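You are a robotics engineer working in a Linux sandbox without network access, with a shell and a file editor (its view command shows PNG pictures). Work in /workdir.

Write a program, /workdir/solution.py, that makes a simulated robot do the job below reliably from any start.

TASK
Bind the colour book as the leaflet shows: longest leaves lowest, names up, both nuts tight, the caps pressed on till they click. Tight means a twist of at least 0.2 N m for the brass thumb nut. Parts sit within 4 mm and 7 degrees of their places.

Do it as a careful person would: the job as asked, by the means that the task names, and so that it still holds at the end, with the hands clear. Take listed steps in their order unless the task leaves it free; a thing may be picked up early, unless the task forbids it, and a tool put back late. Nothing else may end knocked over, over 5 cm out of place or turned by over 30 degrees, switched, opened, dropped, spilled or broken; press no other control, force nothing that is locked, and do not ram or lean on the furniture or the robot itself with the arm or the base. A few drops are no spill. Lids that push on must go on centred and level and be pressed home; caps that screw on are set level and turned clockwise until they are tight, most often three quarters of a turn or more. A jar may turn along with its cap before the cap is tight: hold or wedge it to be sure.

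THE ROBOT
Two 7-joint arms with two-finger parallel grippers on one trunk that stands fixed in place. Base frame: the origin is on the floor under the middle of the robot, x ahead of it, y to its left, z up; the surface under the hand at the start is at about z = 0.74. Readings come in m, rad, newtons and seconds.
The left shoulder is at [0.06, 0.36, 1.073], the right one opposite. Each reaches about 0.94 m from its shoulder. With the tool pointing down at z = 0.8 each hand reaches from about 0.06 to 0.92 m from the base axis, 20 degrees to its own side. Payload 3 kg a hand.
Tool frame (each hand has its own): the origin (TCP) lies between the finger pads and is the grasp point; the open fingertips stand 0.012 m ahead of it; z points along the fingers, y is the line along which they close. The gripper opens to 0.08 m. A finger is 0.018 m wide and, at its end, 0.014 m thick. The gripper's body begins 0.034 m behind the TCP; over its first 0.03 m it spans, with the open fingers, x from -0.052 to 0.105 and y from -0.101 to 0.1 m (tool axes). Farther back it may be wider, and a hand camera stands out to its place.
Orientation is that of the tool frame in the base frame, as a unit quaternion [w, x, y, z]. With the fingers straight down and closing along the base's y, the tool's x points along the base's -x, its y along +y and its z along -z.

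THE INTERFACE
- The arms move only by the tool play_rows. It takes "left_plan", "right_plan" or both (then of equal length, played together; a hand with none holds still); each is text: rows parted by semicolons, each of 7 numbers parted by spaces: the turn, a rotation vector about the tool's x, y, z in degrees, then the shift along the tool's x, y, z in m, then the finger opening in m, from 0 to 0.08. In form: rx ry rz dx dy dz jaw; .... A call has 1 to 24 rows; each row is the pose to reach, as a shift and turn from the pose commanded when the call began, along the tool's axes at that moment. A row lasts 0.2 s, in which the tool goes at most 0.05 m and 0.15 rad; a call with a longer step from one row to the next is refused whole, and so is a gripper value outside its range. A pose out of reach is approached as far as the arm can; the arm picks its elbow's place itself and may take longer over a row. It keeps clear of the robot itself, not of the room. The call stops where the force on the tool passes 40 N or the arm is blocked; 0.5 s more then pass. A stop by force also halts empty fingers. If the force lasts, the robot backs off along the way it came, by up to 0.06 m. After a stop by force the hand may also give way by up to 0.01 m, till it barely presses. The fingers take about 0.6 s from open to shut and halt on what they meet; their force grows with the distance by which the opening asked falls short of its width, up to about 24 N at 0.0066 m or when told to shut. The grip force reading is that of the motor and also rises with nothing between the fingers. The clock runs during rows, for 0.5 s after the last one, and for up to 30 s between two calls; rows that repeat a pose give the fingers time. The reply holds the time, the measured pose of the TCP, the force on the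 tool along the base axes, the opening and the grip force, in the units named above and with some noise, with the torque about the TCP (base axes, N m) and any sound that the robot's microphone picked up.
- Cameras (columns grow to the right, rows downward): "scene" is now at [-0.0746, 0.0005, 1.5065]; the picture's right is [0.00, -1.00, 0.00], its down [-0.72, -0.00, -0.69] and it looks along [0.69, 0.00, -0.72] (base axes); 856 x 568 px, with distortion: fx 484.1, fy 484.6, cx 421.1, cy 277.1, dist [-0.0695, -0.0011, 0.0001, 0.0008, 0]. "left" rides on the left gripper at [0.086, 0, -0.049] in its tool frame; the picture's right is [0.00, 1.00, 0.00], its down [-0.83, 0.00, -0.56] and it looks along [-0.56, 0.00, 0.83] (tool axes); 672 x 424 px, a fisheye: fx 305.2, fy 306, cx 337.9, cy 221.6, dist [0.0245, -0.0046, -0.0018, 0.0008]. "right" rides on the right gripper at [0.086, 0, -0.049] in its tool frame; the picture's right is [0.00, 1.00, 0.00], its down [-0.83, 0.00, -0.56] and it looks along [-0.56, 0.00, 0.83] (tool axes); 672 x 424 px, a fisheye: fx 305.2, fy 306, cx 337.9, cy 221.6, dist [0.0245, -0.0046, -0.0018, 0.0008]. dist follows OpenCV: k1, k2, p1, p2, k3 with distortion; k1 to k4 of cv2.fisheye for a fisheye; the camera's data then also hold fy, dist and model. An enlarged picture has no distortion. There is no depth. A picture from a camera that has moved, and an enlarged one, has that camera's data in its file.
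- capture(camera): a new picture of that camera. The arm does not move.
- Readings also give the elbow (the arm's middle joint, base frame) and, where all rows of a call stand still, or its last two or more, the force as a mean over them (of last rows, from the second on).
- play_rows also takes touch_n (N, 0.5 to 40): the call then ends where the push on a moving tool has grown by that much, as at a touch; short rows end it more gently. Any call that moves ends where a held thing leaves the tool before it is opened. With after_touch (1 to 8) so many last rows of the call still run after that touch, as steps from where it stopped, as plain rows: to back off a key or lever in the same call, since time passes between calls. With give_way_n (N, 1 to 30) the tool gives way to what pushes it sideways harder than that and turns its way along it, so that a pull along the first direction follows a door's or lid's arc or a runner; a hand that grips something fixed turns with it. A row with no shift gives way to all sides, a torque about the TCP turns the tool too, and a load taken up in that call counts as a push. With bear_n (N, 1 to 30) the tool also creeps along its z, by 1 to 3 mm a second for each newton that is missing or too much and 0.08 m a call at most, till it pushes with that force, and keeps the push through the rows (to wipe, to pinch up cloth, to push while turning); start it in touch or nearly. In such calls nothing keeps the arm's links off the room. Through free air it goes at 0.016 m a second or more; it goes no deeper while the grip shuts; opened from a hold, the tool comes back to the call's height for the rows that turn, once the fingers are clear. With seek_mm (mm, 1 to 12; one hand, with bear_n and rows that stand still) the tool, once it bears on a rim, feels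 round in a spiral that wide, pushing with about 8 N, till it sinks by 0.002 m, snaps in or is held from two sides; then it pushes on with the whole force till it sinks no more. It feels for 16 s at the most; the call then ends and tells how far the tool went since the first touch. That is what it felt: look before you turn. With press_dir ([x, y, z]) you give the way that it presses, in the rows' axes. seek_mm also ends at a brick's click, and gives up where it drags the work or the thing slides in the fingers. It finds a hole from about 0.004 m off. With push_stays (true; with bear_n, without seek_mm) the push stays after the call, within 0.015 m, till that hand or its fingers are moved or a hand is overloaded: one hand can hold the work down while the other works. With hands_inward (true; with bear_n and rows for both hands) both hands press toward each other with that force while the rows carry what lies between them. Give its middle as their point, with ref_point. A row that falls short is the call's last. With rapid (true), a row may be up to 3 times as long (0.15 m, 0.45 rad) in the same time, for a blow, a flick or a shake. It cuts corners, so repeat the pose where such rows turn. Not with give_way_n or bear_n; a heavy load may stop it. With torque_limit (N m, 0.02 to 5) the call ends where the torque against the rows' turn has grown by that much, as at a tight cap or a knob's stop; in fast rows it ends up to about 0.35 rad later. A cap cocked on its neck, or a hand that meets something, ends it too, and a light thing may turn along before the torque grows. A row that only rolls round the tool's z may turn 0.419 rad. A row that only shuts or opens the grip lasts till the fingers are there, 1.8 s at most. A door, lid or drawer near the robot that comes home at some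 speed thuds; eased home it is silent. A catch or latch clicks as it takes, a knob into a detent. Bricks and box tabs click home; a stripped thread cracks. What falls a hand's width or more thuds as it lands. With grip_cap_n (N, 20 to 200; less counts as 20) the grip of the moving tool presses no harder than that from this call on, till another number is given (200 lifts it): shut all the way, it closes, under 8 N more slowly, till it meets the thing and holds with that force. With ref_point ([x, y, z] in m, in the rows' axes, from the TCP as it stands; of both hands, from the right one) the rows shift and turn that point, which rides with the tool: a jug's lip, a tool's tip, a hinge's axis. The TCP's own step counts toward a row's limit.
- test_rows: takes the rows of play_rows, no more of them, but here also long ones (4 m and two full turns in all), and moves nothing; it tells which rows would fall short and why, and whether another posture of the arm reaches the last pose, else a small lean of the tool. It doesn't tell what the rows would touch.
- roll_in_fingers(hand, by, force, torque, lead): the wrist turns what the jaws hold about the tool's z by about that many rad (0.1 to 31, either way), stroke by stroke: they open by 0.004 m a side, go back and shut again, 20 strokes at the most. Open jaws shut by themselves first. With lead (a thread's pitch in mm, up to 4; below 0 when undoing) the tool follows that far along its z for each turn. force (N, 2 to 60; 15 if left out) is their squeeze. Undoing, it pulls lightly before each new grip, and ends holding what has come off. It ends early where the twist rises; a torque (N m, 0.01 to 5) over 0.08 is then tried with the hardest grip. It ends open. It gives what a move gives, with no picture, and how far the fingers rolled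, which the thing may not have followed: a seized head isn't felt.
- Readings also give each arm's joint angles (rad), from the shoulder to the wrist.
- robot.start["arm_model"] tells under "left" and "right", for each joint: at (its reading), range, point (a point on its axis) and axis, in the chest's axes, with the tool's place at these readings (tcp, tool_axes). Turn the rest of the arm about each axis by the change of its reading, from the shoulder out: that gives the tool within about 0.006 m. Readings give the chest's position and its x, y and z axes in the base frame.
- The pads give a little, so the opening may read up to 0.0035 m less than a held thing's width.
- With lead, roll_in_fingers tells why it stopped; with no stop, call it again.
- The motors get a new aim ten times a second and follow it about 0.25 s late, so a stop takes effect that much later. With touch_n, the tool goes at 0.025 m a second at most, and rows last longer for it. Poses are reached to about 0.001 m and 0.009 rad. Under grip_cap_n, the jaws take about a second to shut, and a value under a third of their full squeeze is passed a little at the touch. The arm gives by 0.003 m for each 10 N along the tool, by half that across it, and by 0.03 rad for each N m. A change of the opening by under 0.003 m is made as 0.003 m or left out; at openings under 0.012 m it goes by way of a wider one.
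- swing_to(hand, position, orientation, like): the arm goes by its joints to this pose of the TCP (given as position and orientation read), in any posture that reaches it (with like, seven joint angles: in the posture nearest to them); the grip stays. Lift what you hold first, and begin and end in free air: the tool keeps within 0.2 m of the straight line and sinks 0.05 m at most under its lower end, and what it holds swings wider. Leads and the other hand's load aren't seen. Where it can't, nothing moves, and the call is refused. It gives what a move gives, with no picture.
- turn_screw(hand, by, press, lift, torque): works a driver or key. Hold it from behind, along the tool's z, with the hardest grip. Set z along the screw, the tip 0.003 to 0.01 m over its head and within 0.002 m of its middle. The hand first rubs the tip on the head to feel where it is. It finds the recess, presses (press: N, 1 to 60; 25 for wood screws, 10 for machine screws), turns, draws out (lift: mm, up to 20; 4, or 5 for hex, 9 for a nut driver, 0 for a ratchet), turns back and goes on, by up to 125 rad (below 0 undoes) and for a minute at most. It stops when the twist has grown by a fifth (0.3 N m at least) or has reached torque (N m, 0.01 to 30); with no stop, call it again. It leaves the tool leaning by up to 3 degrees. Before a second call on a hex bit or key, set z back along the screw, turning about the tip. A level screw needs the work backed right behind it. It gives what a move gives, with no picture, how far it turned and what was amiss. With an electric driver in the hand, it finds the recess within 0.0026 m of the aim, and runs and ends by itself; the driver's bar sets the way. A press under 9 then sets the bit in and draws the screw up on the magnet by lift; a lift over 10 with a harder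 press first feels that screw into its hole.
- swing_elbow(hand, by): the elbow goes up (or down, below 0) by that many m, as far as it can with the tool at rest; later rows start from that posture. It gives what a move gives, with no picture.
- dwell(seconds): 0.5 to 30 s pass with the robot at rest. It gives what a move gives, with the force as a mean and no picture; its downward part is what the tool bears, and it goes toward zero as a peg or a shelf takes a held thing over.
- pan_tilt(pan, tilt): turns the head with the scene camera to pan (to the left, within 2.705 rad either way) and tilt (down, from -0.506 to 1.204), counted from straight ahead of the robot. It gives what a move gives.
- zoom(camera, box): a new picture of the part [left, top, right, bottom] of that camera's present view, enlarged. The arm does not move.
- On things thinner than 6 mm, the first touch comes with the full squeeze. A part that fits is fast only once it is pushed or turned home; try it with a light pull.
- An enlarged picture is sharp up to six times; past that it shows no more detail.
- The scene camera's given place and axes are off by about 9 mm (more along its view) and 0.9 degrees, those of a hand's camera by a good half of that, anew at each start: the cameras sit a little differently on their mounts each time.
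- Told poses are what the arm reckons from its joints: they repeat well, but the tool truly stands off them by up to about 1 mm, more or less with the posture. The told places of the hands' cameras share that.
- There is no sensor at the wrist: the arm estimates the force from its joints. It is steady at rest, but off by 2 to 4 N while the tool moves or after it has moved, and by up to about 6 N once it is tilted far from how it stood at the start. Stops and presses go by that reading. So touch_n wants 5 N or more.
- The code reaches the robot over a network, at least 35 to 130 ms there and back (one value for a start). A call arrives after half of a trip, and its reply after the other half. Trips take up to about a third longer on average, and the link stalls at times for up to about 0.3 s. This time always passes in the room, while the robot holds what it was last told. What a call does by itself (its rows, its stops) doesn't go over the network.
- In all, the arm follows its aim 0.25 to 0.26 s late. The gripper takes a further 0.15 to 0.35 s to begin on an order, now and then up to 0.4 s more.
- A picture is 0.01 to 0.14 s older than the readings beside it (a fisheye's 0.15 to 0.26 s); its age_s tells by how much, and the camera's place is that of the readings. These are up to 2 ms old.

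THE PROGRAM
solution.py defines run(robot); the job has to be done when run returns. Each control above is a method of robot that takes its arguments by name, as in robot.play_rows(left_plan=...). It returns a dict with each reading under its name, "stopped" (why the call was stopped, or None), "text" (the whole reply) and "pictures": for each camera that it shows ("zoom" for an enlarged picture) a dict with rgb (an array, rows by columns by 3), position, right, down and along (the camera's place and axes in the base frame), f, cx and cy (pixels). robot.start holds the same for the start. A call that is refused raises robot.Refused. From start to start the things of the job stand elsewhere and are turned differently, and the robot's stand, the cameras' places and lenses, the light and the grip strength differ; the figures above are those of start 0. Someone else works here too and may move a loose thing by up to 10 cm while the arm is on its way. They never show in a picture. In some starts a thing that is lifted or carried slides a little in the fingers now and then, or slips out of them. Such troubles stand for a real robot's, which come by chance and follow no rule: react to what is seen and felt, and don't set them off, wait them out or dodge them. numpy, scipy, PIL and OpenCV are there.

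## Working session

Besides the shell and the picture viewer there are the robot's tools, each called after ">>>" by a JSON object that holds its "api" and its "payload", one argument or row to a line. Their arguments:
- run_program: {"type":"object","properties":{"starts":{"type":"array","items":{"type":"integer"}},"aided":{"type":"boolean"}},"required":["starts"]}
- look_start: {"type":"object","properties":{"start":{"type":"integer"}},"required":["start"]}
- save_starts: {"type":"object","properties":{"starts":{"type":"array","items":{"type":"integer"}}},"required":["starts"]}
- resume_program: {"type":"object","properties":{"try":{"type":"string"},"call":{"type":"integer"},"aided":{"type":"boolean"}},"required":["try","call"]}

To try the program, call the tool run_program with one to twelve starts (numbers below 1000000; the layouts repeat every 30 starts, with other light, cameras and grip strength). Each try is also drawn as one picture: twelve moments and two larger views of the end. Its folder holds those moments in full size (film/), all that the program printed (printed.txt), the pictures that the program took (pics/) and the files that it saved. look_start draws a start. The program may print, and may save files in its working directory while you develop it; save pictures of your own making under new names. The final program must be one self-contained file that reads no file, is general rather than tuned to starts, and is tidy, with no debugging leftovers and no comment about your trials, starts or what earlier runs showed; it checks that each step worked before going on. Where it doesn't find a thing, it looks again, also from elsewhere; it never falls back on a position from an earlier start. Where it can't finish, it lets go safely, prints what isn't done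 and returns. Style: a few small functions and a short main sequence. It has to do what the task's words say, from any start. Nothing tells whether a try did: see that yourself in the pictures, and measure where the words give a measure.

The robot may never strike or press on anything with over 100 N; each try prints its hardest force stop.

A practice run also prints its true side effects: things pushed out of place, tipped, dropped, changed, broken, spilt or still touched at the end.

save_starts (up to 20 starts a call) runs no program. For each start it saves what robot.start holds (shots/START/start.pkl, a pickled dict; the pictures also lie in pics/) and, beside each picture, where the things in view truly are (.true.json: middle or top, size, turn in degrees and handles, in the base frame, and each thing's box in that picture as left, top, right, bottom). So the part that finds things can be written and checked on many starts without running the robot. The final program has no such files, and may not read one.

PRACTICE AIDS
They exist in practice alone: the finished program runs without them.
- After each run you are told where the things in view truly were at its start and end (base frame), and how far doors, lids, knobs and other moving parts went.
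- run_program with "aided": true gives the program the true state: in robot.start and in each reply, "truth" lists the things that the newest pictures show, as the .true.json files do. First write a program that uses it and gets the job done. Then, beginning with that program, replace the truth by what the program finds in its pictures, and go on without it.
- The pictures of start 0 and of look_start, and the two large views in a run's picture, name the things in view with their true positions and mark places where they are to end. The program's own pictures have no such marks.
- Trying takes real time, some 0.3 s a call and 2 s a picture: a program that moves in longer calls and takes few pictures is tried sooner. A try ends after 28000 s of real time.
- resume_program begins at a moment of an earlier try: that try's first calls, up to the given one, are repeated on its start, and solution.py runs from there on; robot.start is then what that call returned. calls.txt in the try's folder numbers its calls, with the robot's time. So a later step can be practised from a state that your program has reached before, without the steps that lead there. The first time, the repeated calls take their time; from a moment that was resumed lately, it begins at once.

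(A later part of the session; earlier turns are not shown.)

```bash
cd /workdir && cat src/a_core.py src/b_plates.py
```

```text
"""Bind the colour book: stack the leaves on their posts, lay the bar, tighten the nuts, cap the posts.

Lengths are in metres and angles in degrees. A frame is a 4 x 4 matrix in the robot's base frame.
A hand's attitude is a yaw (where its camera side points) and a lean (camera side up when positive).
"""
import itertools
from collections import Counter
from contextlib import suppress
from dataclasses import dataclass

import cv2
import numpy as np
from scipy import ndimage
from scipy.optimize import least_squares
from scipy.spatial.transform import Rotation
import pickle, time  #DBG
LOG = open('log.txt', 'a')  #DBG
SHOTS = [0]  #DBG
np.set_printoptions(precision=4, suppress=True, linewidth=200)  #DBG
def log(*a): print(*a, file=LOG); LOG.flush()  #DBG

# Heights of the work place.
TABLE = 0.740
MAT = TABLE + 0.0085
LEAF_REST = MAT + 0.013
BOARD = MAT + 0.012
PLAIN_TIP = BOARD + 0.0545
THREAD_TIP = BOARD + 0.0565

# How far behind the posts the leaflet stands, and how far a leaf's head reaches beyond its first rest.
LEAFLET, FIRST_REST = 0.15, 0.0285

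# Sizes of the parts.
LENGTHS = (0.156, 0.141, 0.126, 0.111, 0.096, 0.081, 0.066)
LEAF_WIDTH, LEAF_THICK, LEAF_HEAD = 0.0454, 0.005, 0.014
BAR_LENGTH, BAR_WIDTH, BAR_THICK, BAR_BEVEL = 0.132, 0.024, 0.007, 0.0005
PITCH, HOLE_RADIUS, POST_RADIUS = 0.024, 0.0038, 0.003
BOARD_OUTLINE = ([-0.152, -0.075], [0.026, 0.075])
BAR_SEAT = BOARD + len(LENGTHS) * LEAF_THICK + BAR_THICK

UP = np.array([0.0, 0.0, 1.0])
FINGERS_DOWN = np.diag([1.0, -1.0, -1.0, 1.0])


class Trouble(Exception):
    """A step did not work out."""


# ---------------------------------------------------------------- geometry

def frame(position, yaw=0.0, pitch=0.0, roll=0.0):
    T = np.eye(4)
    T[:3, :3] = Rotation.from_euler("ZXY", [yaw, roll, pitch], degrees=True).as_matrix()
    T[:3, 3] = position
    return T


def nudged(T, step):
    """The frame turned about its origin by step[:3] (rad) and shifted by step[3:], in its own axes."""
    D = np.eye(4)
    D[:3, :3] = Rotation.from_rotvec(step[:3]).as_matrix()
    D[:3, 3] = step[3:6]
    return T @ D


def step_between(A, B):
    """The turn and shift, in A's axes, that make B of A."""
    D = np.linalg.inv(A) @ B
    return np.r_[Rotation.from_matrix(D[:3, :3]).as_rotvec(), D[:3, 3]]


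def carry(T, points):
    return np.asarray(points, float) @ T[:3, :3].T + T[:3, 3]


def heading(vector):
    return float(np.degrees(np.arctan2(vector[1], vector[0])))


def direction(yaw):
    return frame([0, 0, 0], yaw)[:3, 0]


def tilt_of(axis):
    return float(np.degrees(np.arccos(np.clip(axis[2], -1, 1))))


def wrap(angle, centre=0.0):
    return (angle - centre + 180) % 360 - 180 + centre


def unit(vectors):
    return vectors / (np.linalg.norm(vectors, axis=-1, keepdims=True) + 1e-9)


def spokes(count):
    a = np.linspace(0, 2 * np.pi, count, endpoint=False)
    return np.stack([np.cos(a), np.sin(a), np.zeros(count)], 1)


@dataclass
class Pose:
    """Where a hand is to be; roll is the slope of the line along which its fingers close."""
    position: np.ndarray
    yaw: float
    lean: float
    roll: float = 0.0

    @property
    def angles(self):
        return np.array([self.yaw, self.lean, self.roll])

    @property
    def matrix(self):
        return frame(self.position, self.yaw, -self.lean, self.roll) @ FINGERS_DOWN

    def shifted(self, step):
        return Pose(self.position + step, *self.angles)

    def at_height(self, z):
        return self.shifted((z - self.position[2]) * UP)

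    def towards(self, other, share):
        return Pose(self.position + share * (other.position - self.position),
                    *self.angles + share * (other.angles - self.angles))


def pose_putting(point, place, *angles):
    """The pose that brings a point of the tool frame to a place."""
    return Pose(place - carry(Pose(np.zeros(3), *angles).matrix, point), *angles)


# ---------------------------------------------------------------- pictures

def camera_frame(picture):
    T = np.eye(4)
    T[:3, :3] = Rotation.from_matrix(np.array([picture[k] for k in ("right", "down", "along")]).T).as_matrix()
    T[:3, 3] = picture["position"]
    return T


class View:
    """A picture and the camera that took it; `fix` corrects the camera's seat on its mount."""

    def __init__(self, picture, fix=np.zeros(6), tool=None, opening=0.0):
        self.picture, self.tool, self.opening = picture, tool, opening
        self.told = camera_frame(picture)
        self.T = nudged(self.told, fix)
        self.light = None

    def project(self, points, camera=None):
        T, lens = self.T if camera is None else camera, self.picture
        X = (np.asarray(points) - T[:3, 3]) @ T[:3, :3]
        xy = X[..., :2] / np.maximum(X[..., 2:], 1e-4)
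        if lens.get("model") == "fisheye":
            r = np.linalg.norm(xy, axis=-1, keepdims=True) + 1e-9
            angle = np.arctan(r)
            xy = xy / r * angle * np.polyval([*lens["dist"][::-1], 1], angle ** 2)
        return xy * [lens["f"], lens.get("fy", lens["f"])] + [lens["cx"], lens["cy"]]

    def sees(self, points, margin=3):
        uv, size = self.project(points), np.array(self.picture["rgb"].shape[1::-1])
        return np.all((uv > margin) & (uv < size - 1 - margin), axis=-1) & ~self.behind_fingers(points)

    def behind_fingers(self, points):
        """Whether the lines of sight to these points pass through the fingers or the hand."""
        if self.tool is None:
            return np.zeros(np.shape(points)[:-1], bool)
        eye, points = (carry(np.linalg.inv(self.tool), p) for p in (self.T[:3, 3], points))
        hidden = False
        for x in (-0.010, 0.0, 0.010):
            share = (x - eye[0]) / (points[..., 0] - eye[0] - 1e-9)
            hit = eye + share[..., None] * (points - eye)
            side = np.abs(hit[..., 1]) - self.opening / 2
            finger = (side > -0.0015) & (side < 0.016 + np.maximum(-hit[..., 2], 0)) & (hit[..., 2] < 0.0135)
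            hidden = hidden | ((share > 0) & (share < 1.1) & (finger | (hit[..., 2] < -0.03)))
        return hidden

    def colours(self, points):
        """Logarithmic colours at a sheet of points, so that differences are ratios of light."""
        if self.light is None:
            self.light = np.log(self.picture["rgb"].astype(np.float32) + 12)
        uv = np.clip(self.project(points), -9, 9999).astype(np.float32)
        return cv2.remap(self.light, uv[..., 0], uv[..., 1], cv2.INTER_LINEAR, borderMode=cv2.BORDER_REPLICATE)

    def from_above(self, z, reach, step):
        """The level plane at height z round the camera: its points and their colours."""
        ticks = np.arange(-reach, reach, step)
        x, y = np.meshgrid(self.T[0, 3] + ticks, self.T[1, 3] + ticks, indexing="ij")
        points = np.stack([x, y, np.full_like(x, z)], -1)
        return points, self.colours(points)

    def pixel_size(self, point):
        return np.linalg.norm(point - self.T[:3, 3]) / self.picture["f"]


# ---------------------------------------------------------------- finding flat parts and posts

LYING = (0.004, 0.004, 0.05, 0.002, 0.002, 0.001)
LOOSE = (0.1, 0.1, 0.1, 0.004, 0.004, 0.004)
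HELD = (0.01, 0.05, 0.02, 0.004, 0.002, 0.003)


def ring(centre, radius, count=32):
    """Edge points of a hole or post, with directions leading off the plain surface round it."""
    return np.hstack([centre + radius * spokes(count), -spokes(count)])


def straight(start, end, outward):
    count = int(np.linalg.norm(np.subtract(end, start)) / 0.002)
    return np.hstack([np.linspace(start, end, count + 4)[2:-2], np.tile(outward, (count, 1))])


def patch(T, low, high, step=0.0025):
    """Points that cover a rectangle in a frame's level plane."""
    x, y = np.meshgrid(*(np.linspace(a, b, int((b - a) / step) + 2) for a, b in zip(low[:2], high[:2])))
    return carry(T, np.stack([x, y, 0 * x], -1).reshape(-1, 3))


@dataclass(eq=False)
class Plate:
    """A leaf or the bar. Its frame lies in its top face amid its holes; a leaf reaches out along -x.

    Its rest is the frame that it had at first; its seat, once it is on its posts, its frame in the board's."""
    length: float
    T: np.ndarray
    redness: float = 0.0
    fit: float = 0.0
    name_up: bool = True
    rest: np.ndarray = None
    seat: np.ndarray = None

    @property
    def is_bar(self):
        return self.length == BAR_LENGTH

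    @property
    def name(self):
        return "the bar" if self.is_bar else f"a leaf of {self.length * 1000:.0f} mm"

    @property
    def thick(self):
        return BAR_THICK if self.is_bar else LEAF_THICK

    @property
    def width(self):
        return BAR_WIDTH if self.is_bar else LEAF_WIDTH

    @property
    def gape(self):
        """How wide the fingers open for it; there is little room between the bar and the board."""
        return self.width + (0.006 if self.is_bar else 0.014)

    @property
    def holes(self):
        places = (-2, -1, 1, 2) if self.is_bar else (-0.5, 0.5)
        return np.array([[0, PITCH * k, 0] for k in places])

    @property
    def corners(self):
        front, back, side = ((BAR_WIDTH / 2, -BAR_WIDTH / 2, BAR_LENGTH / 2) if self.is_bar
                             else (LEAF_HEAD, LEAF_HEAD - self.length, LEAF_WIDTH / 2))
        return np.array([[front, -side, 0], [front, side, 0], [back, side, 0], [back, -side, 0]])

    @property
    def middle(self):
        return carry(self.T, self.corners.mean(0))

    @property
    def top(self):
        """Points all over its top face."""
        return patch(self.T, self.corners[3], self.corners[1])

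    @property
    def lengthwise(self):
        return np.array([0.0, 1.0, 0.0] if self.is_bar else [1.0, 0.0, 0.0])

    def levelled(self, most):
        """The plate as a hand takes it that rolls by so many rad at most: less aslant, and as low as its lower side."""
        slope = np.arcsin(self.T[2, :3] @ np.cross(UP, self.lengthwise))
        excess = slope - np.clip(slope, -most, most)
        T = nudged(self.T, np.r_[-excess * self.lengthwise, -self.thick / 2 * UP])
        return Plate(self.length, T @ frame((self.thick - self.width * abs(np.sin(excess))) / 2 * UP))

    def lies_at(self, T, within):
        return np.abs(carry(self.T, self.corners) - carry(T, self.corners)).max() < within

    def edges(self, whole=False):
        """Its sides and holes; a leaf's far end, where the name is printed, is left out unless it is asked for."""
        c = self.corners
        sides = [straight(c[k], c[(k + 1) % 4], spokes(4)[k]) for k in range(4) if whole or self.is_bar or k != 2]
        ends = [sides[1][-10:], sides[3][:10]] if whole else []
        return sides + ends + [ring(hole, HOLE_RADIUS + BAR_BEVEL * self.is_bar) for hole in self.holes]


def first_edges(view, points, directions, span):
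    """Walk across each expected edge: how far off the first clear change of colour lies, and if there is one."""
    pixel = view.pixel_size(points.mean(0))
    steps = np.arange(-span - 3 * pixel, span + 3 * pixel, pixel / 2)
    lines = points[:, None] + directions[:, None] * steps[None, :, None]
    along = np.cross(directions, points - view.T[:3, 3])
    along *= pixel / np.linalg.norm(along, axis=1)[:, None]
    colours = np.exp([view.colours(lines + k * along[:, None]) for k in (-2, -1, 0, 1, 2)]).mean(0)
    colours /= colours.mean(1, keepdims=True)
    slope = 2 * np.linalg.norm(ndimage.gaussian_filter1d(colours, 2.0, axis=1, order=1), axis=2)
    inner = slope[:, 1:-1]
    peaks = (inner >= slope[:, :-2]) & (inner > slope[:, 2:]) & (np.abs(steps[1:-1]) < span)
    peaks &= inner > np.maximum(0.3 * (inner * peaks).max(1, keepdims=True), 0.03)
    row, k = np.arange(len(points)), peaks.argmax(1) + 1
    before, top, after = slope[row, k - 1], slope[row, k], slope[row, k + 1]
    offsets = steps[k] + pixel / 4 * (before - after) / np.minimum(before - 2 * top + after, -1e-6)
    return offsets, peaks.any(1) & view.sees(points, 6)


def best_shift(view, edges, T, span, step, turn=0.0):
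    """The frame shifted and turned in its own plane to where the picture has most contrast across these edges."""
    ticks = np.arange(-span, span + step / 2, step)
    shifts = np.array([(x, y, 0) for x in ticks for y in ticks])
    turns = int(np.radians(turn) * np.abs(edges[:, :2]).max() / step / 2 + 0.5)
    best = (0.0, T)
    for turned in (T @ frame([0, 0, 0], yaw) for yaw in np.linspace(-turn, turn, 2 * turns + 1) * bool(turns)):
        inner, outer = (view.colours(carry(turned, shifts[:, None] + edges[:, :3] + k * step * edges[:, 3:]))
                        for k in (-1, 1))
        contrast = np.tanh(np.linalg.norm(inner - outer, axis=2) / 0.25).mean(1)
        if contrast.max() > best[0]:
            best = (contrast.max(), turned @ frame(shifts[contrast.argmax()]))
    log('contrast', round(best[0], 2))  #DBG
    return best[1]


def softened(misses, scale):
    """Misses for a least-squares fit in which the large ones count little."""
    return np.sign(misses) * scale * np.sqrt(np.log1p((misses / scale) ** 2))


def fit_edges(view, edges, T, freedom, spans=(0.003, 0.0015, 0.001), wall=0.0):
    """Move a frame till its edges lie on the picture's; `freedom` is the doubt in each turn (rad) and shift.

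    Where the wall under an edge is in sight, the picture may have the edge anywhere on it.
    Returns the frame and, for each edge point, whether the picture has an edge there."""
    start, x, freedom = T, np.zeros(6), np.asarray(freedom)
    pixel = view.pixel_size(T[:3, 3])
    grain = max(pixel, 0.0004)
    for span in spans:
        points, directions = carry(T, edges[:, :3]), edges[:, 3:] @ T[:3, :3].T
        offsets, found = first_edges(view, points, directions, max(span, 2.5 * pixel))
        seen = view.project(points + directions * offsets[:, None])
        run = view.project(points + 1e-4 * np.cross(T[:3, 2], directions)) - view.project(points)
        across = run[:, ::-1] * [-1, 1] / (np.linalg.norm(run, axis=1)[:, None] + 1e-9)
        walls = np.maximum(((view.project(points - wall * T[:3, 2]) - view.project(points)) * across).sum(1), 0)

        def misses(x):
            beyond = ((seen - view.project(carry(nudged(start, x * freedom), edges[:, :3]))) * across).sum(1)
            return (beyond - 0.9 * np.clip(beyond, 0, walls)) * pixel / grain

        scale, weight = max(0.7, span / grain / 8), np.sqrt(100 / len(edges))
        x = least_squares(lambda x: np.r_[weight * softened(misses(x)[found], scale), x], x, max_nfev=30).x
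        T = nudged(start, x * freedom)
    return T, found & (np.abs(misses(x)) < 1.5)


def spots(view, z, reach, inner, outer):
    """Round spots in a level plane: its points, and each one's colour less that of twelve points round it."""
    points, colours = view.from_above(z, reach, 0.001)
    middle, smooth = cv2.GaussianBlur(colours, (0, 0), inner * 1000 / 2), cv2.GaussianBlur(colours, (0, 0), 0.6)
    offsets = np.round(spokes(12)[:, :2] * outer * 1000).astype(int)
    return points, np.array([middle - np.roll(smooth, k, (0, 1)) for k in offsets])


def summits(points, strength, least):
    tops = (strength == ndimage.maximum_filter(strength, 9)) & (strength > least)
    return points[tops][np.argsort(-strength[tops])]


def find_holes(view, z, reach=0.3):
    points, contrast = spots(view, z, reach, 0.003, 0.006)
    strength = np.linalg.norm(contrast.mean(0), axis=2) - 2 * np.linalg.norm(contrast.std(0), axis=2)
    return summits(points, strength * view.sees(points), 0.12)[:120]


def hole_pairs(view, z=LEAF_REST, slack=0.003):
    """Frames amid two holes that are a pitch apart, with y along the pair."""
    return [frame((a + b) / 2, heading(b - a) + 90) for a, b in itertools.combinations(find_holes(view, z), 2)
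            if abs(np.linalg.norm(a - b) - PITCH) < slack]


def fit_plate(view, plate, freedom, spans=(0.003, 0.0015, 0.001), doubt=0.0, whole=False):
    """The plate where the picture shows it, or None if one of its sides or holes in view is not there.

    With the benefit of the doubt less will do, and the bar, which mirrors what is round it, may have lost an edge."""
    pieces = [piece[view.sees(carry(plate.T, piece[:, :3]), 8)] for piece in plate.edges(whole)]
    pieces = [piece for piece in pieces if len(piece) > 5]
    if len(pieces) < (8 if whole else 5):
        return None
    T, good = fit_edges(view, np.vstack(pieces), plate.T, freedom, spans, plate.thick)
    shares = [part.mean() for part in np.split(good, np.cumsum([len(piece) for piece in pieces])[:-1])]
    plate.shares = np.round(shares, 2)  #DBG
    if sorted(shares)[plate.is_bar and doubt > 0] < 0.5 - doubt or np.mean(shares) < 0.8 - doubt:
        return None
    return Plate(plate.length, T, plate.redness, np.mean(shares))


def redness_of(view, leaf):
    """Red against green in a leaf, less that of the ground beside it, which takes the camera's cast out."""
    x = np.linspace(LEAF_HEAD - leaf.length + 0.025, -0.008, 15)[:, None]
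    colours = view.colours(carry(leaf.T, np.stack(np.broadcast_arrays(x, [-0.01, 0.01, -0.036, 0.036], 0.0), -1)))
    redness = colours[..., 0] - colours[..., 1]
    return float(np.median(redness[:, :2]) - np.median(redness[:, 2:]))


def leaf_length(view, leaf):
    """Which length a leaf has, by how far its sides stand out; None if its end is not in sight."""
    reach = np.arange(0.005, LENGTHS[0] + 0.02, 0.001)
    across = np.array([-0.020, 0.020, -0.029, 0.029])
    strips = carry(leaf.T, np.stack(np.broadcast_arrays(LEAF_HEAD - reach[:, None], across, 0.0), -1))
    colours = ndimage.gaussian_filter1d(view.colours(strips), 1.0, axis=0)
    contrast = np.linalg.norm(colours[:, :2] - colours[:, 2:], axis=2).mean(1)
    faint = ndimage.binary_opening(contrast < 0.45 * np.median(contrast[:55]), np.ones(6))
    end = 50 + faint[50:].argmax()
    length = min(LENGTHS, key=lambda length: abs(length - reach[end]))
    leaf.reach = reach[end]  #DBG
    return length if view.sees(strips[20:end + 6]).all() and abs(length - reach[end]) < 0.006 else None


def find_plates(view):
    """The leaves and the bar that lie on their rests in plain sight."""
    found = []
    for pair, turn in itertools.product(hole_pairs(view), (0, 180)):
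        T = pair @ frame([0, 0, 0], turn)
        leaf = fit_plate(view, Plate(LENGTHS[-1], T), LYING)
        if leaf:
            leaf.length = leaf_length(view, leaf)
            plate = leaf.length and Plate(leaf.length, leaf.T, redness_of(view, leaf), leaf.fit)
        else:
            T = T @ frame([0, 1.5 * PITCH, 0.002]) @ frame([0, 0, 0], 180 * (T[0, 0] < 0))
            plate = fit_plate(view, Plate(BAR_LENGTH, T), LYING)
        if plate and all(np.linalg.norm(plate.T[:3, 3] - other.T[:3, 3]) > 0.006 for other in found):
            found.append(plate)
    return found


def fit_askew(view, plate):
    """The whole plate in any slope that keeps it about where it is in the picture, found by chance steps; or None."""
    edges = np.vstack([piece[::len(piece) // 12 + 1] for piece in plate.edges(whole=True)])
    sight, chance = unit(plate.T[:3, 3] - view.T[:3, 3]), np.random.default_rng(0)
    turns, places = Rotation.from_matrix([plate.T[:3, :3]]), plate.T[None, :3, 3]
    for step, spread, kept in ((3, 1, 30), (2.5, 0.3, 20), (2, 0.15, 10), (1.5, 0.08, 5), (1, 0.04, 3), (1, 0.02, 1)):
        picks, noise = np.arange(1500) % len(places), spread * chance.normal(size=(1500, 7))
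        noise[:len(places)] = 0
        turns = turns[picks] * Rotation.from_rotvec(noise[:, :3] * [0.4, 0.2, 0.04])
        places = places[picks] + 0.002 * noise[:, 3:6] + 0.015 * noise[:, 6:] * sight
        inner, outer = (view.colours((edges[:, :3] + k * step * edges[:, 3:]) @ turns.inv().as_matrix() + places[:, None])
                        for k in (-0.001, 0.001))
        odd = inner - np.median(inner, axis=1, keepdims=True)
        plain = np.exp(-np.linalg.norm(odd - 0.7 * odd.mean(2, keepdims=True), axis=2) / 0.25)
        best = np.argsort(-(np.tanh(np.linalg.norm(inner - outer, axis=2) / 0.2) * plain).mean(1))[:kept]
        turns, places = turns[best], places[best]
    T = nudged(frame(places[0]), np.r_[turns[0].as_rotvec(), 0, 0, 0])
    return fit_plate(view, Plate(plate.length, T), LOOSE, (0.002, 0.001, 0.001), doubt=0.05, whole=True)


def shows_name(view, leaf):
    """Whether there is print near a leaf's far end."""
    end = LEAF_HEAD - leaf.length
    x, y = np.meshgrid(np.linspace(end + 0.004, end + 0.012, 12), np.linspace(-0.012, 0.012, 40))
    shade = view.colours(carry(leaf.T, np.stack([x, y, 0 * x], -1))).mean(2)
    leaf.print = np.abs(shade - cv2.GaussianBlur(shade, (0, 0), 4)).mean()  #DBG
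    return np.abs(shade - cv2.GaussianBlur(shade, (0, 0), 4)).mean() > 0.05


POSTS = np.array([[0, PITCH * k, tip - BOARD] for k, tip in
                  ((2, THREAD_TIP), (1, PLAIN_TIP), (-1, PLAIN_TIP), (-2, THREAD_TIP))])


def find_board(view):
    """How well four bright tips stand in a row, and the board's frame: in its top face, x away from the robot."""
    points, contrast = spots(view, PLAIN_TIP, 0.25, 0.003, 0.007)
    bright = np.sort(contrast[..., 2], axis=0)[3] * view.sees(points)
    bright = ndimage.maximum_filter(bright, 5)
    best = (0.0, None)
    for yaw in range(-40, 41, 2):
        offsets = np.round(carry(frame([0, 0, 0], yaw), POSTS)[:, :2] * 1000).astype(int)
        each = np.array([np.roll(bright, -k, (0, 1)) for k in offsets])
        score = (2 * each.min(0) + each.mean(0)) / 3
        if score.max() > best[0]:
            best = (score.max(), frame([*points.reshape(-1, 3)[score.argmax(), :2], BOARD], yaw))
    log('board', best[0])  #DBG
    return best


def fit_board(view, board, posts=POSTS, doubt=0.008):
    """The board's frame from a close picture of some of its posts' tips, or None if they are not there."""
    about = frame(posts.mean(0))
    edges = np.vstack([ring(post - drop * UP, radius, 24) for post in posts - about[:3, 3]
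                       for drop, radius in ((0.0013, POST_RADIUS), (0, POST_RADIUS - 0.00115))])
    edges = edges[view.sees(carry(board @ about, edges[:, :3]), 12)]
    if len(edges) < 40 * min(len(posts), 2):
        return None
    several = len(posts) > 1
    T = best_shift(view, edges, board @ about, doubt, 0.0003, 600 * doubt * several)
    freedom = [1e-6, 1e-6, 0.02, 0.002, 0.002, 0.001] if several else [1e-6, 1e-6, 1e-6, 0.002, 0.002, 1e-6]
    T, good = fit_edges(view, edges, T, freedom, (0.0007, 0.0005, 0.0005))
    log('fit_board', (T @ np.linalg.inv(about))[:3, 3], round(heading(T[:, 0]), 2), len(edges), good.mean().round(2))  #DBG
    return T @ np.linalg.inv(about) if good.mean() > 0.86 - 0.06 * len(posts) else None
```

```bash
cd /workdir && cat src/c_arm.py src/d_survey.py
```

```text
# ---------------------------------------------------------------- the arms

LONGEST_STRETCH = 0.712


def pad_corner(lean):
    """The finger pads' lowest corner in the tool frame; for an upright hand, the middle of their lower edge."""
    return np.array([-0.009 * np.clip(lean / 8, -1, 1), 0, 0.013])


def hand_boxes(jaw):
    """The half of the hand at y > 0 as boxes in the tool frame: housing, two cameras, finger, finger tip and wrist."""
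    w = jaw / 2
    return np.array([[(-0.024, 0, -0.1), (0.024, 0.101, -0.034)],
                     [(-0.052, 0, -0.08), (-0.02, 0.016, -0.04)],
                     [(0.06, 0, -0.07), (0.102, 0.016, -0.039)],
                     [(-0.01, w + 0.006, -0.034), (0.01, w + 0.026, -0.014)],
                     [(-0.009, w, -0.014), (0.009, w + 0.014, 0.012)],
                     [(-0.05, 0, -0.25), (0.05, 0.05, -0.1)]])


def beside_hand(pose, points):
    """Points in the tool frame, mirrored to the half at y > 0."""
    points = carry(np.linalg.inv(pose.matrix), points)[:, None]
    points[..., 1] = np.abs(points[..., 1])
    return points


def clearance(pose, jaw, points):
    """How near the hand comes to any of these points."""
    points, (low, high) = beside_hand(pose, points), hand_boxes(jaw).transpose(1, 0, 2)
    return np.linalg.norm(np.maximum(np.maximum(low - points, points - high), 0), axis=2).min()


def intrusion(pose, shut, gape, points):
    """How far short of a pose these points would stop the hand on its way in, at any opening between these two."""
    points, low, high = beside_hand(pose, points), hand_boxes(shut)[:, 0], hand_boxes(gape)[:, 1]
    ahead = ((points > low - 0.0015) & (points < high + 0.0015))[..., :2].all(2)
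    return np.max(ahead * (high[:, 2] - points[..., 2]), initial=0)


def post_lines(board, posts=POSTS):
    return carry(board, np.vstack([np.linspace(post * [1, 1, 0], post, 24) for post in posts]))


def leg(start, end, speed=1.0):
    """Poses for the rows from one pose to another, starting and ending softly."""
    turn = np.linalg.norm(end.angles - start.angles)
    count = int(max(np.linalg.norm(end.position - start.position) / 0.044, turn / 7.6) / speed) + 1
    shares = np.cumsum([0.5] + [1.0] * (count - 1) + [0.4, 0.1])
    return [start.towards(end, share) for share in shares / shares[-1]]


class Arm:
    def __init__(self, robot, side):
        self.robot, self.side = robot, side
        self.outward = 1 if side == "left" else -1
        self.shoulder = np.array([0.06, 0.36 * self.outward, 1.073])
        self.pose, self.jaw, self.held = Pose(None, 140.0 * self.outward, 0.0), 0.08, 0.0
        self.source, self.sounds = None, ""
        self.read(robot.start)
        self.aim = self.T
        self.mount = np.linalg.inv(self.T) @ camera_frame(robot.start["pictures"][side])
        self.lens = robot.start["pictures"][side]
        self.fix = np.zeros(6)
        self.board = None
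        self.partner = None

    def call(self, control, **arguments):
        try:
            reply = getattr(self.robot, control)(**arguments)
        except self.robot.Refused as refusal:
            raise Trouble(f"the robot refuses {control}: {refusal}") from None
        self.sounds += str(reply.get("heard", ""))
        return reply

    def read(self, reply):
        w, *xyz = reply[self.side + "_orientation"]
        self.T = np.eye(4)
        self.T[:3, :3] = Rotation.from_quat([*xyz, w]).as_matrix()
        self.T[:3, 3] = reply[self.side + "_position"]
        self.pose = self.pose_of(self.T)
        self.width = reply[self.side + "_width"]
        self.force = np.array(reply[self.side + "_force"])
        self.moment = np.array(reply[self.side + "_moment"])
        self.joints = reply[self.side + "_joint angles"]
        self.stopped = reply["stopped"]
        self.reply = reply  #DBG

    def pose_of(self, T):
        yaw, roll, pitch = Rotation.from_matrix((T @ FINGERS_DOWN)[:3, :3]).as_euler("ZXY", degrees=True)
        return Pose(T[:3, 3].copy(), wrap(yaw, self.pose.yaw), -pitch, roll)

    @property
    def asked(self):
        return self.pose_of(self.aim)

    def plan(self, rows):
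        """The text for rows given as (pose, opening)."""
        steps = [(step_between(self.aim, pose.matrix), jaw) for pose, jaw in rows]
        return {self.side + "_plan": "; ".join(
            " ".join(f"{v:.5f}" for v in (*np.degrees(step[:3]), *step[3:], jaw)) for step, jaw in steps)}

    def can_reach(self, *poses):
        return "would fall short" not in self.call("test_rows", **self.plan([(pose, self.jaw) for pose in poses]))["text"]

    def can_come_down_to(self, pose):
        self.take_turn()
        return self.can_reach(*(self.asked.towards(pose.at_height(0.87), share) for share in (0.3, 0.65, 1)), pose)

    def play(self, rows, **options):
        self.jaw = rows[-1][1]
        reply = self.call("play_rows", **self.plan(rows), **options)
        self.read(reply)
        self.partner.read(reply)
        if self.stopped:
            self.partner.aim = self.partner.T
        if "out of reach" in reply["text"] and self.off(rows[-1][0]) > 0.002:
            self.stopped = self.stopped or "out of reach"
        self.aim = self.T if self.stopped else rows[-1][0].matrix
        if "out of reach" in reply["text"]: log('   SHORT', [l for l in reply['text'].split('\n') if 'out of reach' in l])  #DBG
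        r = self.reply; log('   ', self.side[0], len(rows), 'err', ((self.pose.position - rows[-1][0].position) * 1e3).round(1), round(self.pose.yaw - rows[-1][0].yaw, 1), round(self.pose.lean - rows[-1][0].lean, 1), 'at', self.pose.position, round(self.pose.yaw), round(self.pose.lean), round(self.pose.roll, 1), 'f', self.force, 'w', self.width, r[self.side + '_gripper_force'], 'j', np.round(r[self.side + '_joint angles'], 1), r['clock'], options or '', (self.stopped or '')[:70], {k: v for k, v in r.items() if k[:4] not in ('left', 'righ', 'ches', 'head', 'text', 'cloc', 'stop', 'pict', 'trut')} or '')  #DBG
        if self.held and self.width < self.held - 0.005:
            self.held = 0.0
            raise Trouble("a part slipped out of the fingers")

    def go(self, target, jaw=None, speed=1.0, **options):
        """Move in a straight line; tells whether the hand got there without being stopped."""
        jaw = self.jaw if jaw is None else jaw
        for pieces in range(len(leg(self.asked, target, speed)) // 21 + 1, 0, -1):
            poses = leg(self.asked, self.asked.towards(target, 1 / pieces), speed)
            self.play([(pose, jaw) for pose in poses + poses[-1:]][:24], **options)
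            if self.stopped:
                return False
        return True

    def off(self, target):
        """How far the fingers' surroundings are from where a pose would have them."""
        turn = np.radians(np.linalg.norm(self.pose.angles - target.angles))
        return np.linalg.norm(self.pose.position - target.position) + 0.04 * turn

    def recheck(self, share):
        """In free air: take up a share of the difference between where the hand is and where it was sent."""
        self.aim = nudged(self.aim, step_between(self.aim, self.T) * share)

    def reach(self, target, jaw=None, within=0.004):
        """Move through free air, and correct till the hand is there."""
        for _ in range(3):
            self.go(target, jaw)
            there = self.off(target) < within
            self.recheck(0.3 if there else 1.0)
            if there:
                return
            if self.off(target) > 0.008 or np.linalg.norm(self.force) > 12:
                break
        if self.off(target) > max(within, 0.005):
            raise Trouble(f"the {self.side} hand does not get to {target.position.round(3)}")

    def cross(self, target, jaw=None, within=0.004):
        """Move at height, drawing the arm in on the way where the straight line is out of reach."""
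        limit = max(LONGEST_STRETCH, self.stretch(self.asked), self.stretch(target)) + 0.001
        inward = (self.shoulder - target.position) * [1, 1, 0]
        for pull in np.arange(0, 0.3, 0.02):
            via = self.asked.towards(target, 0.5).shifted(pull * inward)
            if max(map(self.stretch, leg(self.asked, via) + leg(via, target))) < limit:
                break
        if pull:
            self.go(via, jaw)
        self.reach(target, jaw, within)

    def travel(self, target, jaw=None, within=0.004, height=0.87):
        """Rise, cross over and come down."""
        if abs(self.joints[2]) > 1.5:
            self.park()
        height = max(height, target.position[2])
        if self.pose.position[2] < height - 0.02:
            self.reach(self.pose.at_height(height))
        if target.position[2] < height - 0.02:
            self.cross(target.at_height(height), jaw)
        self.cross(target, jaw, within)

    def skim(self, poses, obstacles, gap):
        """Carry a thing low through these poses, unless the hand would come too near to obstacles or overreach."""
        way = [pose for ends in zip(poses, poses[1:]) for pose in leg(*ends, 0.2)]
        log('skim', min(clearance(pose, self.width, obstacles) for pose in way).round(4), max(map(self.stretch, way)).round(4))  #DBG
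        if all(clearance(pose, self.width, obstacles) > gap and self.stretch(pose) < LONGEST_STRETCH + 0.002 for pose in way):
            for pose in poses:
                if not self.go(pose):
                    return
                self.recheck(0.3)

    def fingers(self, jaw):
        self.held = 0.0
        self.play([(self.asked, jaw)] * 2)

    def grip(self, least, most):
        """Shut the fingers; tells whether they hold a thing of about the expected size."""
        self.fingers(0.0)
        if least < self.width < most:
            self.held, self.source = self.width, self.pose
        return bool(self.held)

    def let_go(self):
        """Put back what the hand holds where it was taken from, and stand aside."""
        if self.held:
            self.travel(self.source.shifted(0.02 * UP))
            self.go(self.source.shifted(0.0005 * UP), speed=0.1, touch_n=7)
        if 0.003 < self.width and self.jaw < 0.07 and self.pose.position[2] < 0.85:
            self.fingers(self.width + 0.007)
        self.park()

    def park(self):
        """Stand aside, and unwind the shoulder if the elbow has wandered round it."""
        rest = Pose(np.array([0.62, 0.46 * self.outward, 0.98]), 40.0 * self.outward, 10.0)
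        if self.off(rest) > 0.02:
            self.reach(self.pose.at_height(max(self.pose.position[2], 0.93)), within=0.015)
            self.go(rest)
        if abs(self.joints[2]) > 0.4:
            x, y, z, w = Rotation.from_matrix(rest.matrix[:3, :3]).as_quat()
            self.read(self.call("swing_to", hand=self.side, position=rest.position.tolist(), orientation=[w, x, y, z],
                                like=[0.15, 0.2, 0.0, 2.1, 0.0, 0.8, -2.2]))
            log('   swing', self.pose.position, self.pose.angles, self.joints, self.reply['clock'], self.stopped)  #DBG
        self.aim = self.T

    def take_turn(self):
        self.partner.park()

    def look(self, points=None):
        """A new picture, enlarged round the points if some are given."""
        if points is None:
            picture = self.call("capture", camera=self.side)["pictures"][self.side]
        else:
            uv = View(self.lens).project(points, nudged(self.T @ self.mount, self.fix))
            size = np.array(self.lens["rgb"].shape[1::-1])
            half = np.clip(np.ptp(uv, axis=0).max() / 2 + 8, 50, 160)
            middle = np.clip((uv.min(0) + uv.max(0)) / 2, half, size - 1 - half)
            box = [int(v) for v in (*(middle - half), *(middle + half))]
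            picture = self.call("zoom", camera=self.side, box=box)["pictures"]["zoom"]
        SHOTS[0] += 1; log('  shot', SHOTS[0]); pickle.dump(dict(picture={k: v for k, v in picture.items() if k != 'rgb'}, jpg=cv2.imencode('.png', picture['rgb'])[1], fix=self.fix, tool=self.T, opening=self.width), open('shot%03d.pkl' % SHOTS[0], 'wb'))  #DBG
        return View(picture, self.fix, self.T, self.width)

    @property
    def eye(self):
        return nudged(self.T @ self.mount, self.fix)[:3, 3]

    def note_board(self, board):
        self.board = self.partner.board = board

    def within_reach(self, pose):
        """The pose, drawn towards the shoulder as far as need be."""
        while self.stretch(pose) > LONGEST_STRETCH:
            pose = pose.shifted((self.shoulder - pose.position) * [0.01, 0.01, 0])
        return pose

    def bearing(self, place):
        return heading(np.asarray(place) - self.shoulder)

    def can_turn_to(self, pose):
        return -15 < (pose.yaw - self.bearing(pose.position)) * self.outward < 275

    def looking_at(self, place, distance, yaw=0.0, lean=28.0):
        """The pose with a place in the middle of the camera's picture."""
        return pose_putting(carry(nudged(self.mount, self.fix), [0, 0, distance]), np.asarray(place), yaw, lean)

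    def stretch(self, pose):
        """How far the wrist is from the shoulder at best; the arm's straight length is 0.719 m."""
        axis = pose.matrix[:3, 2]
        line = pose.position - 0.207 * axis - self.shoulder
        along = line @ axis
        return np.hypot(along, np.linalg.norm(line - along * axis) - 0.088)


# ---------------------------------------------------------------- getting to know the place

def hole_pixels(view, hole):
    """Where the middle of a hole lies in a picture, or None."""
    sight = hole - view.T[:3, 3]
    if tilt_of(-sight / np.linalg.norm(sight)) > 48 or not view.sees(hole + 0.008 * spokes(6)).all():
        return None
    T, good = fit_edges(view, ring(np.zeros(3), HOLE_RADIUS), frame(hole), [1e-6] * 3 + [0.003] * 3, (0.002, 0.001))
    middle = view.project(T[:3, 3])
    return middle if good.mean() > 0.75 else None


def camera_fix(views, pairs):
    """The camera's true seat on its mount, from pairs of holes seen in several views; also the pixels' misfit."""
    ends = np.array([[0, -PITCH / 2, 0], [0, PITCH / 2, 0]])
    holes = np.vstack([carry(T, ends) for T in pairs])
    sightings = []
    for view in views:
        for seen, (k, pair) in itertools.product(hole_pairs(view), enumerate(pairs)):
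            agreement = seen[:3, 1] @ pair[:3, 1]
            if np.linalg.norm(seen[:3, 3] - pair[:3, 3]) < 0.04 and abs(agreement) > 0.99:
                middles = [hole_pixels(view, hole) for hole in carry(seen, ends * np.sign(agreement))]
                if all(middle is not None for middle in middles):
                    sightings += [(view, 2 * k + end, middle) for end, middle in enumerate(middles)]
    if len(sightings) < 30:
        return None, np.inf
    groups = [(view, [k for v, k, _ in sightings if v is view], np.array([p for v, _, p in sightings if v is view]))
              for view in views]

    def misses(x):
        places = holes + np.c_[x[7:].reshape(-1, 2), np.full(len(holes), x[6])]
        return np.concatenate([(view.project(places[ks], nudged(view.told, x[:6])) - pixels).ravel()
                               for view, ks, pixels in groups if ks])

    x = least_squares(lambda x: np.r_[misses(x), x[6] / 0.0003, x[7:] / 0.05], np.zeros(7 + 2 * len(holes)),
                      loss="soft_l1", f_scale=0.7, x_scale=0.001).x
    log('calib', len(sightings), np.degrees(x[:3]), x[3:7] * 1e3, np.median(np.abs(misses(x))))  #DBG
    return x[:6], np.median(np.abs(misses(x)))


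def leaf_heads(view):
    """Hole pairs that have a leaf's head round them."""
    return [T for T in hole_pairs(view) if any(
        fit_plate(view, Plate(LENGTHS[-1], T @ frame([0, 0, 0], turn)), LOOSE) for turn in (0, 180))]


def calibrate(arm):
    """Look at the leaves' holes from several sides to learn how the hand's camera really sits."""
    for x, y in ((0.74, 0.22), (0.70, 0.12), (0.78, 0.32), (0.62, 0.25)):
        arm.travel(arm.looking_at([x, y * arm.outward, LEAF_REST], 0.25))
        pairs = leaf_heads(arm.look())
        pairs = sorted(pairs, key=lambda T: abs(T[1, 3] - y * arm.outward))[:8]
        if len(pairs) < 3:
            continue
        middle = np.mean([T[:3, 3] for T in pairs], axis=0) * [1, 1, 0] + [-0.02, 0, LEAF_REST]
        middle[0] = min(middle[0], 0.76)
        views = []
        for dx, dy, yaw, lean in ((0, 0.06, 0, 25), (0.04, -0.06, 0, 28), (-0.06, 0, 0, 20), (0, 0, 0, 2),
                                  (0, 0, 60, 10), (-0.02, 0, 120, 10), (-0.02, 0, 80, 32)):
            arm.travel(arm.looking_at(middle + [dx, dy * arm.outward, 0], 0.185, yaw * arm.outward, lean))
            views.append(arm.look())
        fix, misfit = camera_fix(views, pairs)
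        if misfit < 0.35:
            arm.fix = fix
            return
    raise Trouble(f"the {arm.side} camera finds no leaves to calibrate on")


def spot_board(arm):
    """Look for the posts from one place after another; gives the board's frame by the clearest sight of them."""
    best = (0.3, None)
    for x, y in ((0.76, 0.0), (0.76, 0.12), (0.76, -0.12), (0.68, 0.05), (0.68, -0.05)):
        arm.travel(arm.looking_at([x, y, PLAIN_TIP], 0.2, 0, 30))
        best = max(best, find_board(arm.look()), key=lambda found: found[0])
        if best[0] > 0.5:
            break
    if best[1] is None:
        raise Trouble("the board's posts are not to be seen")
    return best[1]


def locate_board(arm, posts=POSTS):
    """Measure the tips of some posts from close by with this arm's own camera."""
    arm.take_turn()
    for attempt, (distance, lean) in enumerate(((0.105, 28), (0.12, 36), (0.11, 22), (0.105, 28))):
        guess = spot_board(arm) if arm.board is None or attempt > 1 else arm.board
        tips = carry(guess, POSTS)
        arm.travel(arm.looking_at(tips.mean(0), distance, heading(guess[:, 0]), lean), jaw=max(arm.jaw, 0.03))
        board = fit_board(arm.look(tips * 1.25 - tips.mean(0) * 0.25), guess, posts, 0.024 if attempt else 0.008)
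        if board is not None:
            arm.note_board(board)
            return
    raise Trouble("the board's posts are not to be made out")


def survey(arm, places):
    """The plates that lie about as seen from over these places; where sightings differ, the closest and best counts."""
    found = []
    for x, y in places:
        arm.travel(arm.looking_at([x, y, LEAF_REST], 0.25), jaw=0.08)
        view = arm.look()
        found += [(np.linalg.norm(plate.middle - view.T[:3, 3]), plate) for plate in find_plates(view)]
    found.sort(key=lambda item: item[0] - 2 * item[1].fit)
    plates = distinct([plate for distance, plate in found if distance < 0.35])
    log('survey', arm.side, *['\n   %d %s %.1f %.2f' % (p.length * 1e3 + .5, p.T[:3, 3], heading(p.T[:, 0]), p.redness) for p in plates])  #DBG
    return plates


def distinct(plates):
    kept = []
    for plate in plates:
        if all(np.linalg.norm(plate.middle - other.middle) > 0.02 for other in kept):
            kept.append(plate)
    return kept


def mistaken(view, seen, other):
    """Whether what looks like a plate is in truth another one; on a stack, only its name tells it from the leaf below."""
    gaps = view.project([seen.T[:3, 3], seen.middle]) - view.project([other.T[:3, 3], other.middle])
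    if np.linalg.norm(gaps, axis=1).min() > 8:
        return False
    return other.seat is None or other.length == seen.length or not shows_name(view, seen)


def sight_plate(bench, plate, spot, distance, guess):
    """Look down on a spot; gives the best match for a plate there that is none of the others, or None."""
    arm = bench.nearest(spot)[0]
    arm.take_turn()
    arm.travel(arm.within_reach(arm.looking_at(spot, distance, lean=22.0)), jaw=0.08)
    view, others = arm.look(), bench.others(plate)
    guesses = [pair @ frame([0, 0, 0], turn) @ frame([0, 1.5 * PITCH * plate.is_bar, 0])
               for pair in hole_pairs(view, LEAF_REST + 0.01, 0.005) + hole_pairs(view, PLAIN_TIP) for turn in (0, 180)]
    guesses += [guess] + [other.T @ frame([0, 0, plate.thick]) for other in others if other.seat is not None][-2:]
    found = [fit_askew(view, Plate(plate.length, T)) for T in guesses if np.linalg.norm(T[:3, 3] - spot) < 0.18]
    log('sight', spot, *[(seen.fit.round(2), seen.T[:3, 3], Rotation.from_matrix(seen.T[:3, :3]).as_euler("ZYX", degrees=True).round(1)) for seen in found if seen])  #DBG
    found = [seen for seen in found if seen and seen.fit > 0.88 and not any(mistaken(view, seen, other) for other in others)]
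    seen = max(found, key=lambda seen: (seen.lies_at(guess, 0.012), seen.fit), default=None)
    if seen and seen.is_bar:
        seen.T = seen.T @ frame([0, 0, 0], 180 * (seen.T[0, 0] < 0))
    elif seen:
        seen.redness, seen.name_up = redness_of(view, seen), shows_name(view, seen)
    return seen


def seek_plate(bench, plate, near):
    """Look for a plate near a place and then all over the tray, where it may lie on anything; two views must agree."""
    spots = [carry(bench.board, [x, y, 0]) for x in (-0.15, -0.03) for y in np.linspace(-0.36, 0.36, 7)]
    for spot in [near] + sorted(spots, key=lambda spot: np.linalg.norm(spot - near)):
        first = sight_plate(bench, plate, spot, 0.23, plate.T)
        second = first and sight_plate(bench, plate, first.middle, 0.175, first.T)
        if second and second.lies_at(first.T, 0.012):
            log('sought', plate.name, second.T[:3, 3], Rotation.from_matrix(second.T[:3, :3]).as_euler("ZYX", degrees=True).round(1), second.name_up, getattr(second, 'print', 0))  #DBG
            return second
    raise Trouble(f"{plate.name} is not to be found")


def take_stock(bench):
    """Get to know the cameras and the board, and find the leaves and the bar."""
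    bench.plates, lengths = [], Counter([*LENGTHS, *LENGTHS, BAR_LENGTH])
    for back, sides in ((0.10, (0.15, 0.29)), (0.17, (0.05, 0.22, 0.38))):
        for arm in bench.arms:
            arm.take_turn()
            if not arm.fix.any():
                calibrate(arm)
            if arm.board is None:
                locate_board(arm)
            x, y = arm.board[:2, 3]
            bench.plates = distinct(survey(arm, [(x - back, y + arm.outward * side) for side in sides]) + bench.plates)
        found = Counter(plate.length for plate in bench.plates)
        if found == lengths:
            break
    bench.plates = [plate for plate in bench.plates if found[plate.length] <= lengths[plate.length]]
    for length in (lengths - Counter(plate.length for plate in bench.plates)).elements():
        bench.plates.append(seek_plate(bench, Plate(length, bench.board), bench.board[:3, 3]))
    for plate in bench.plates:
        plate.rest = plate.T
```

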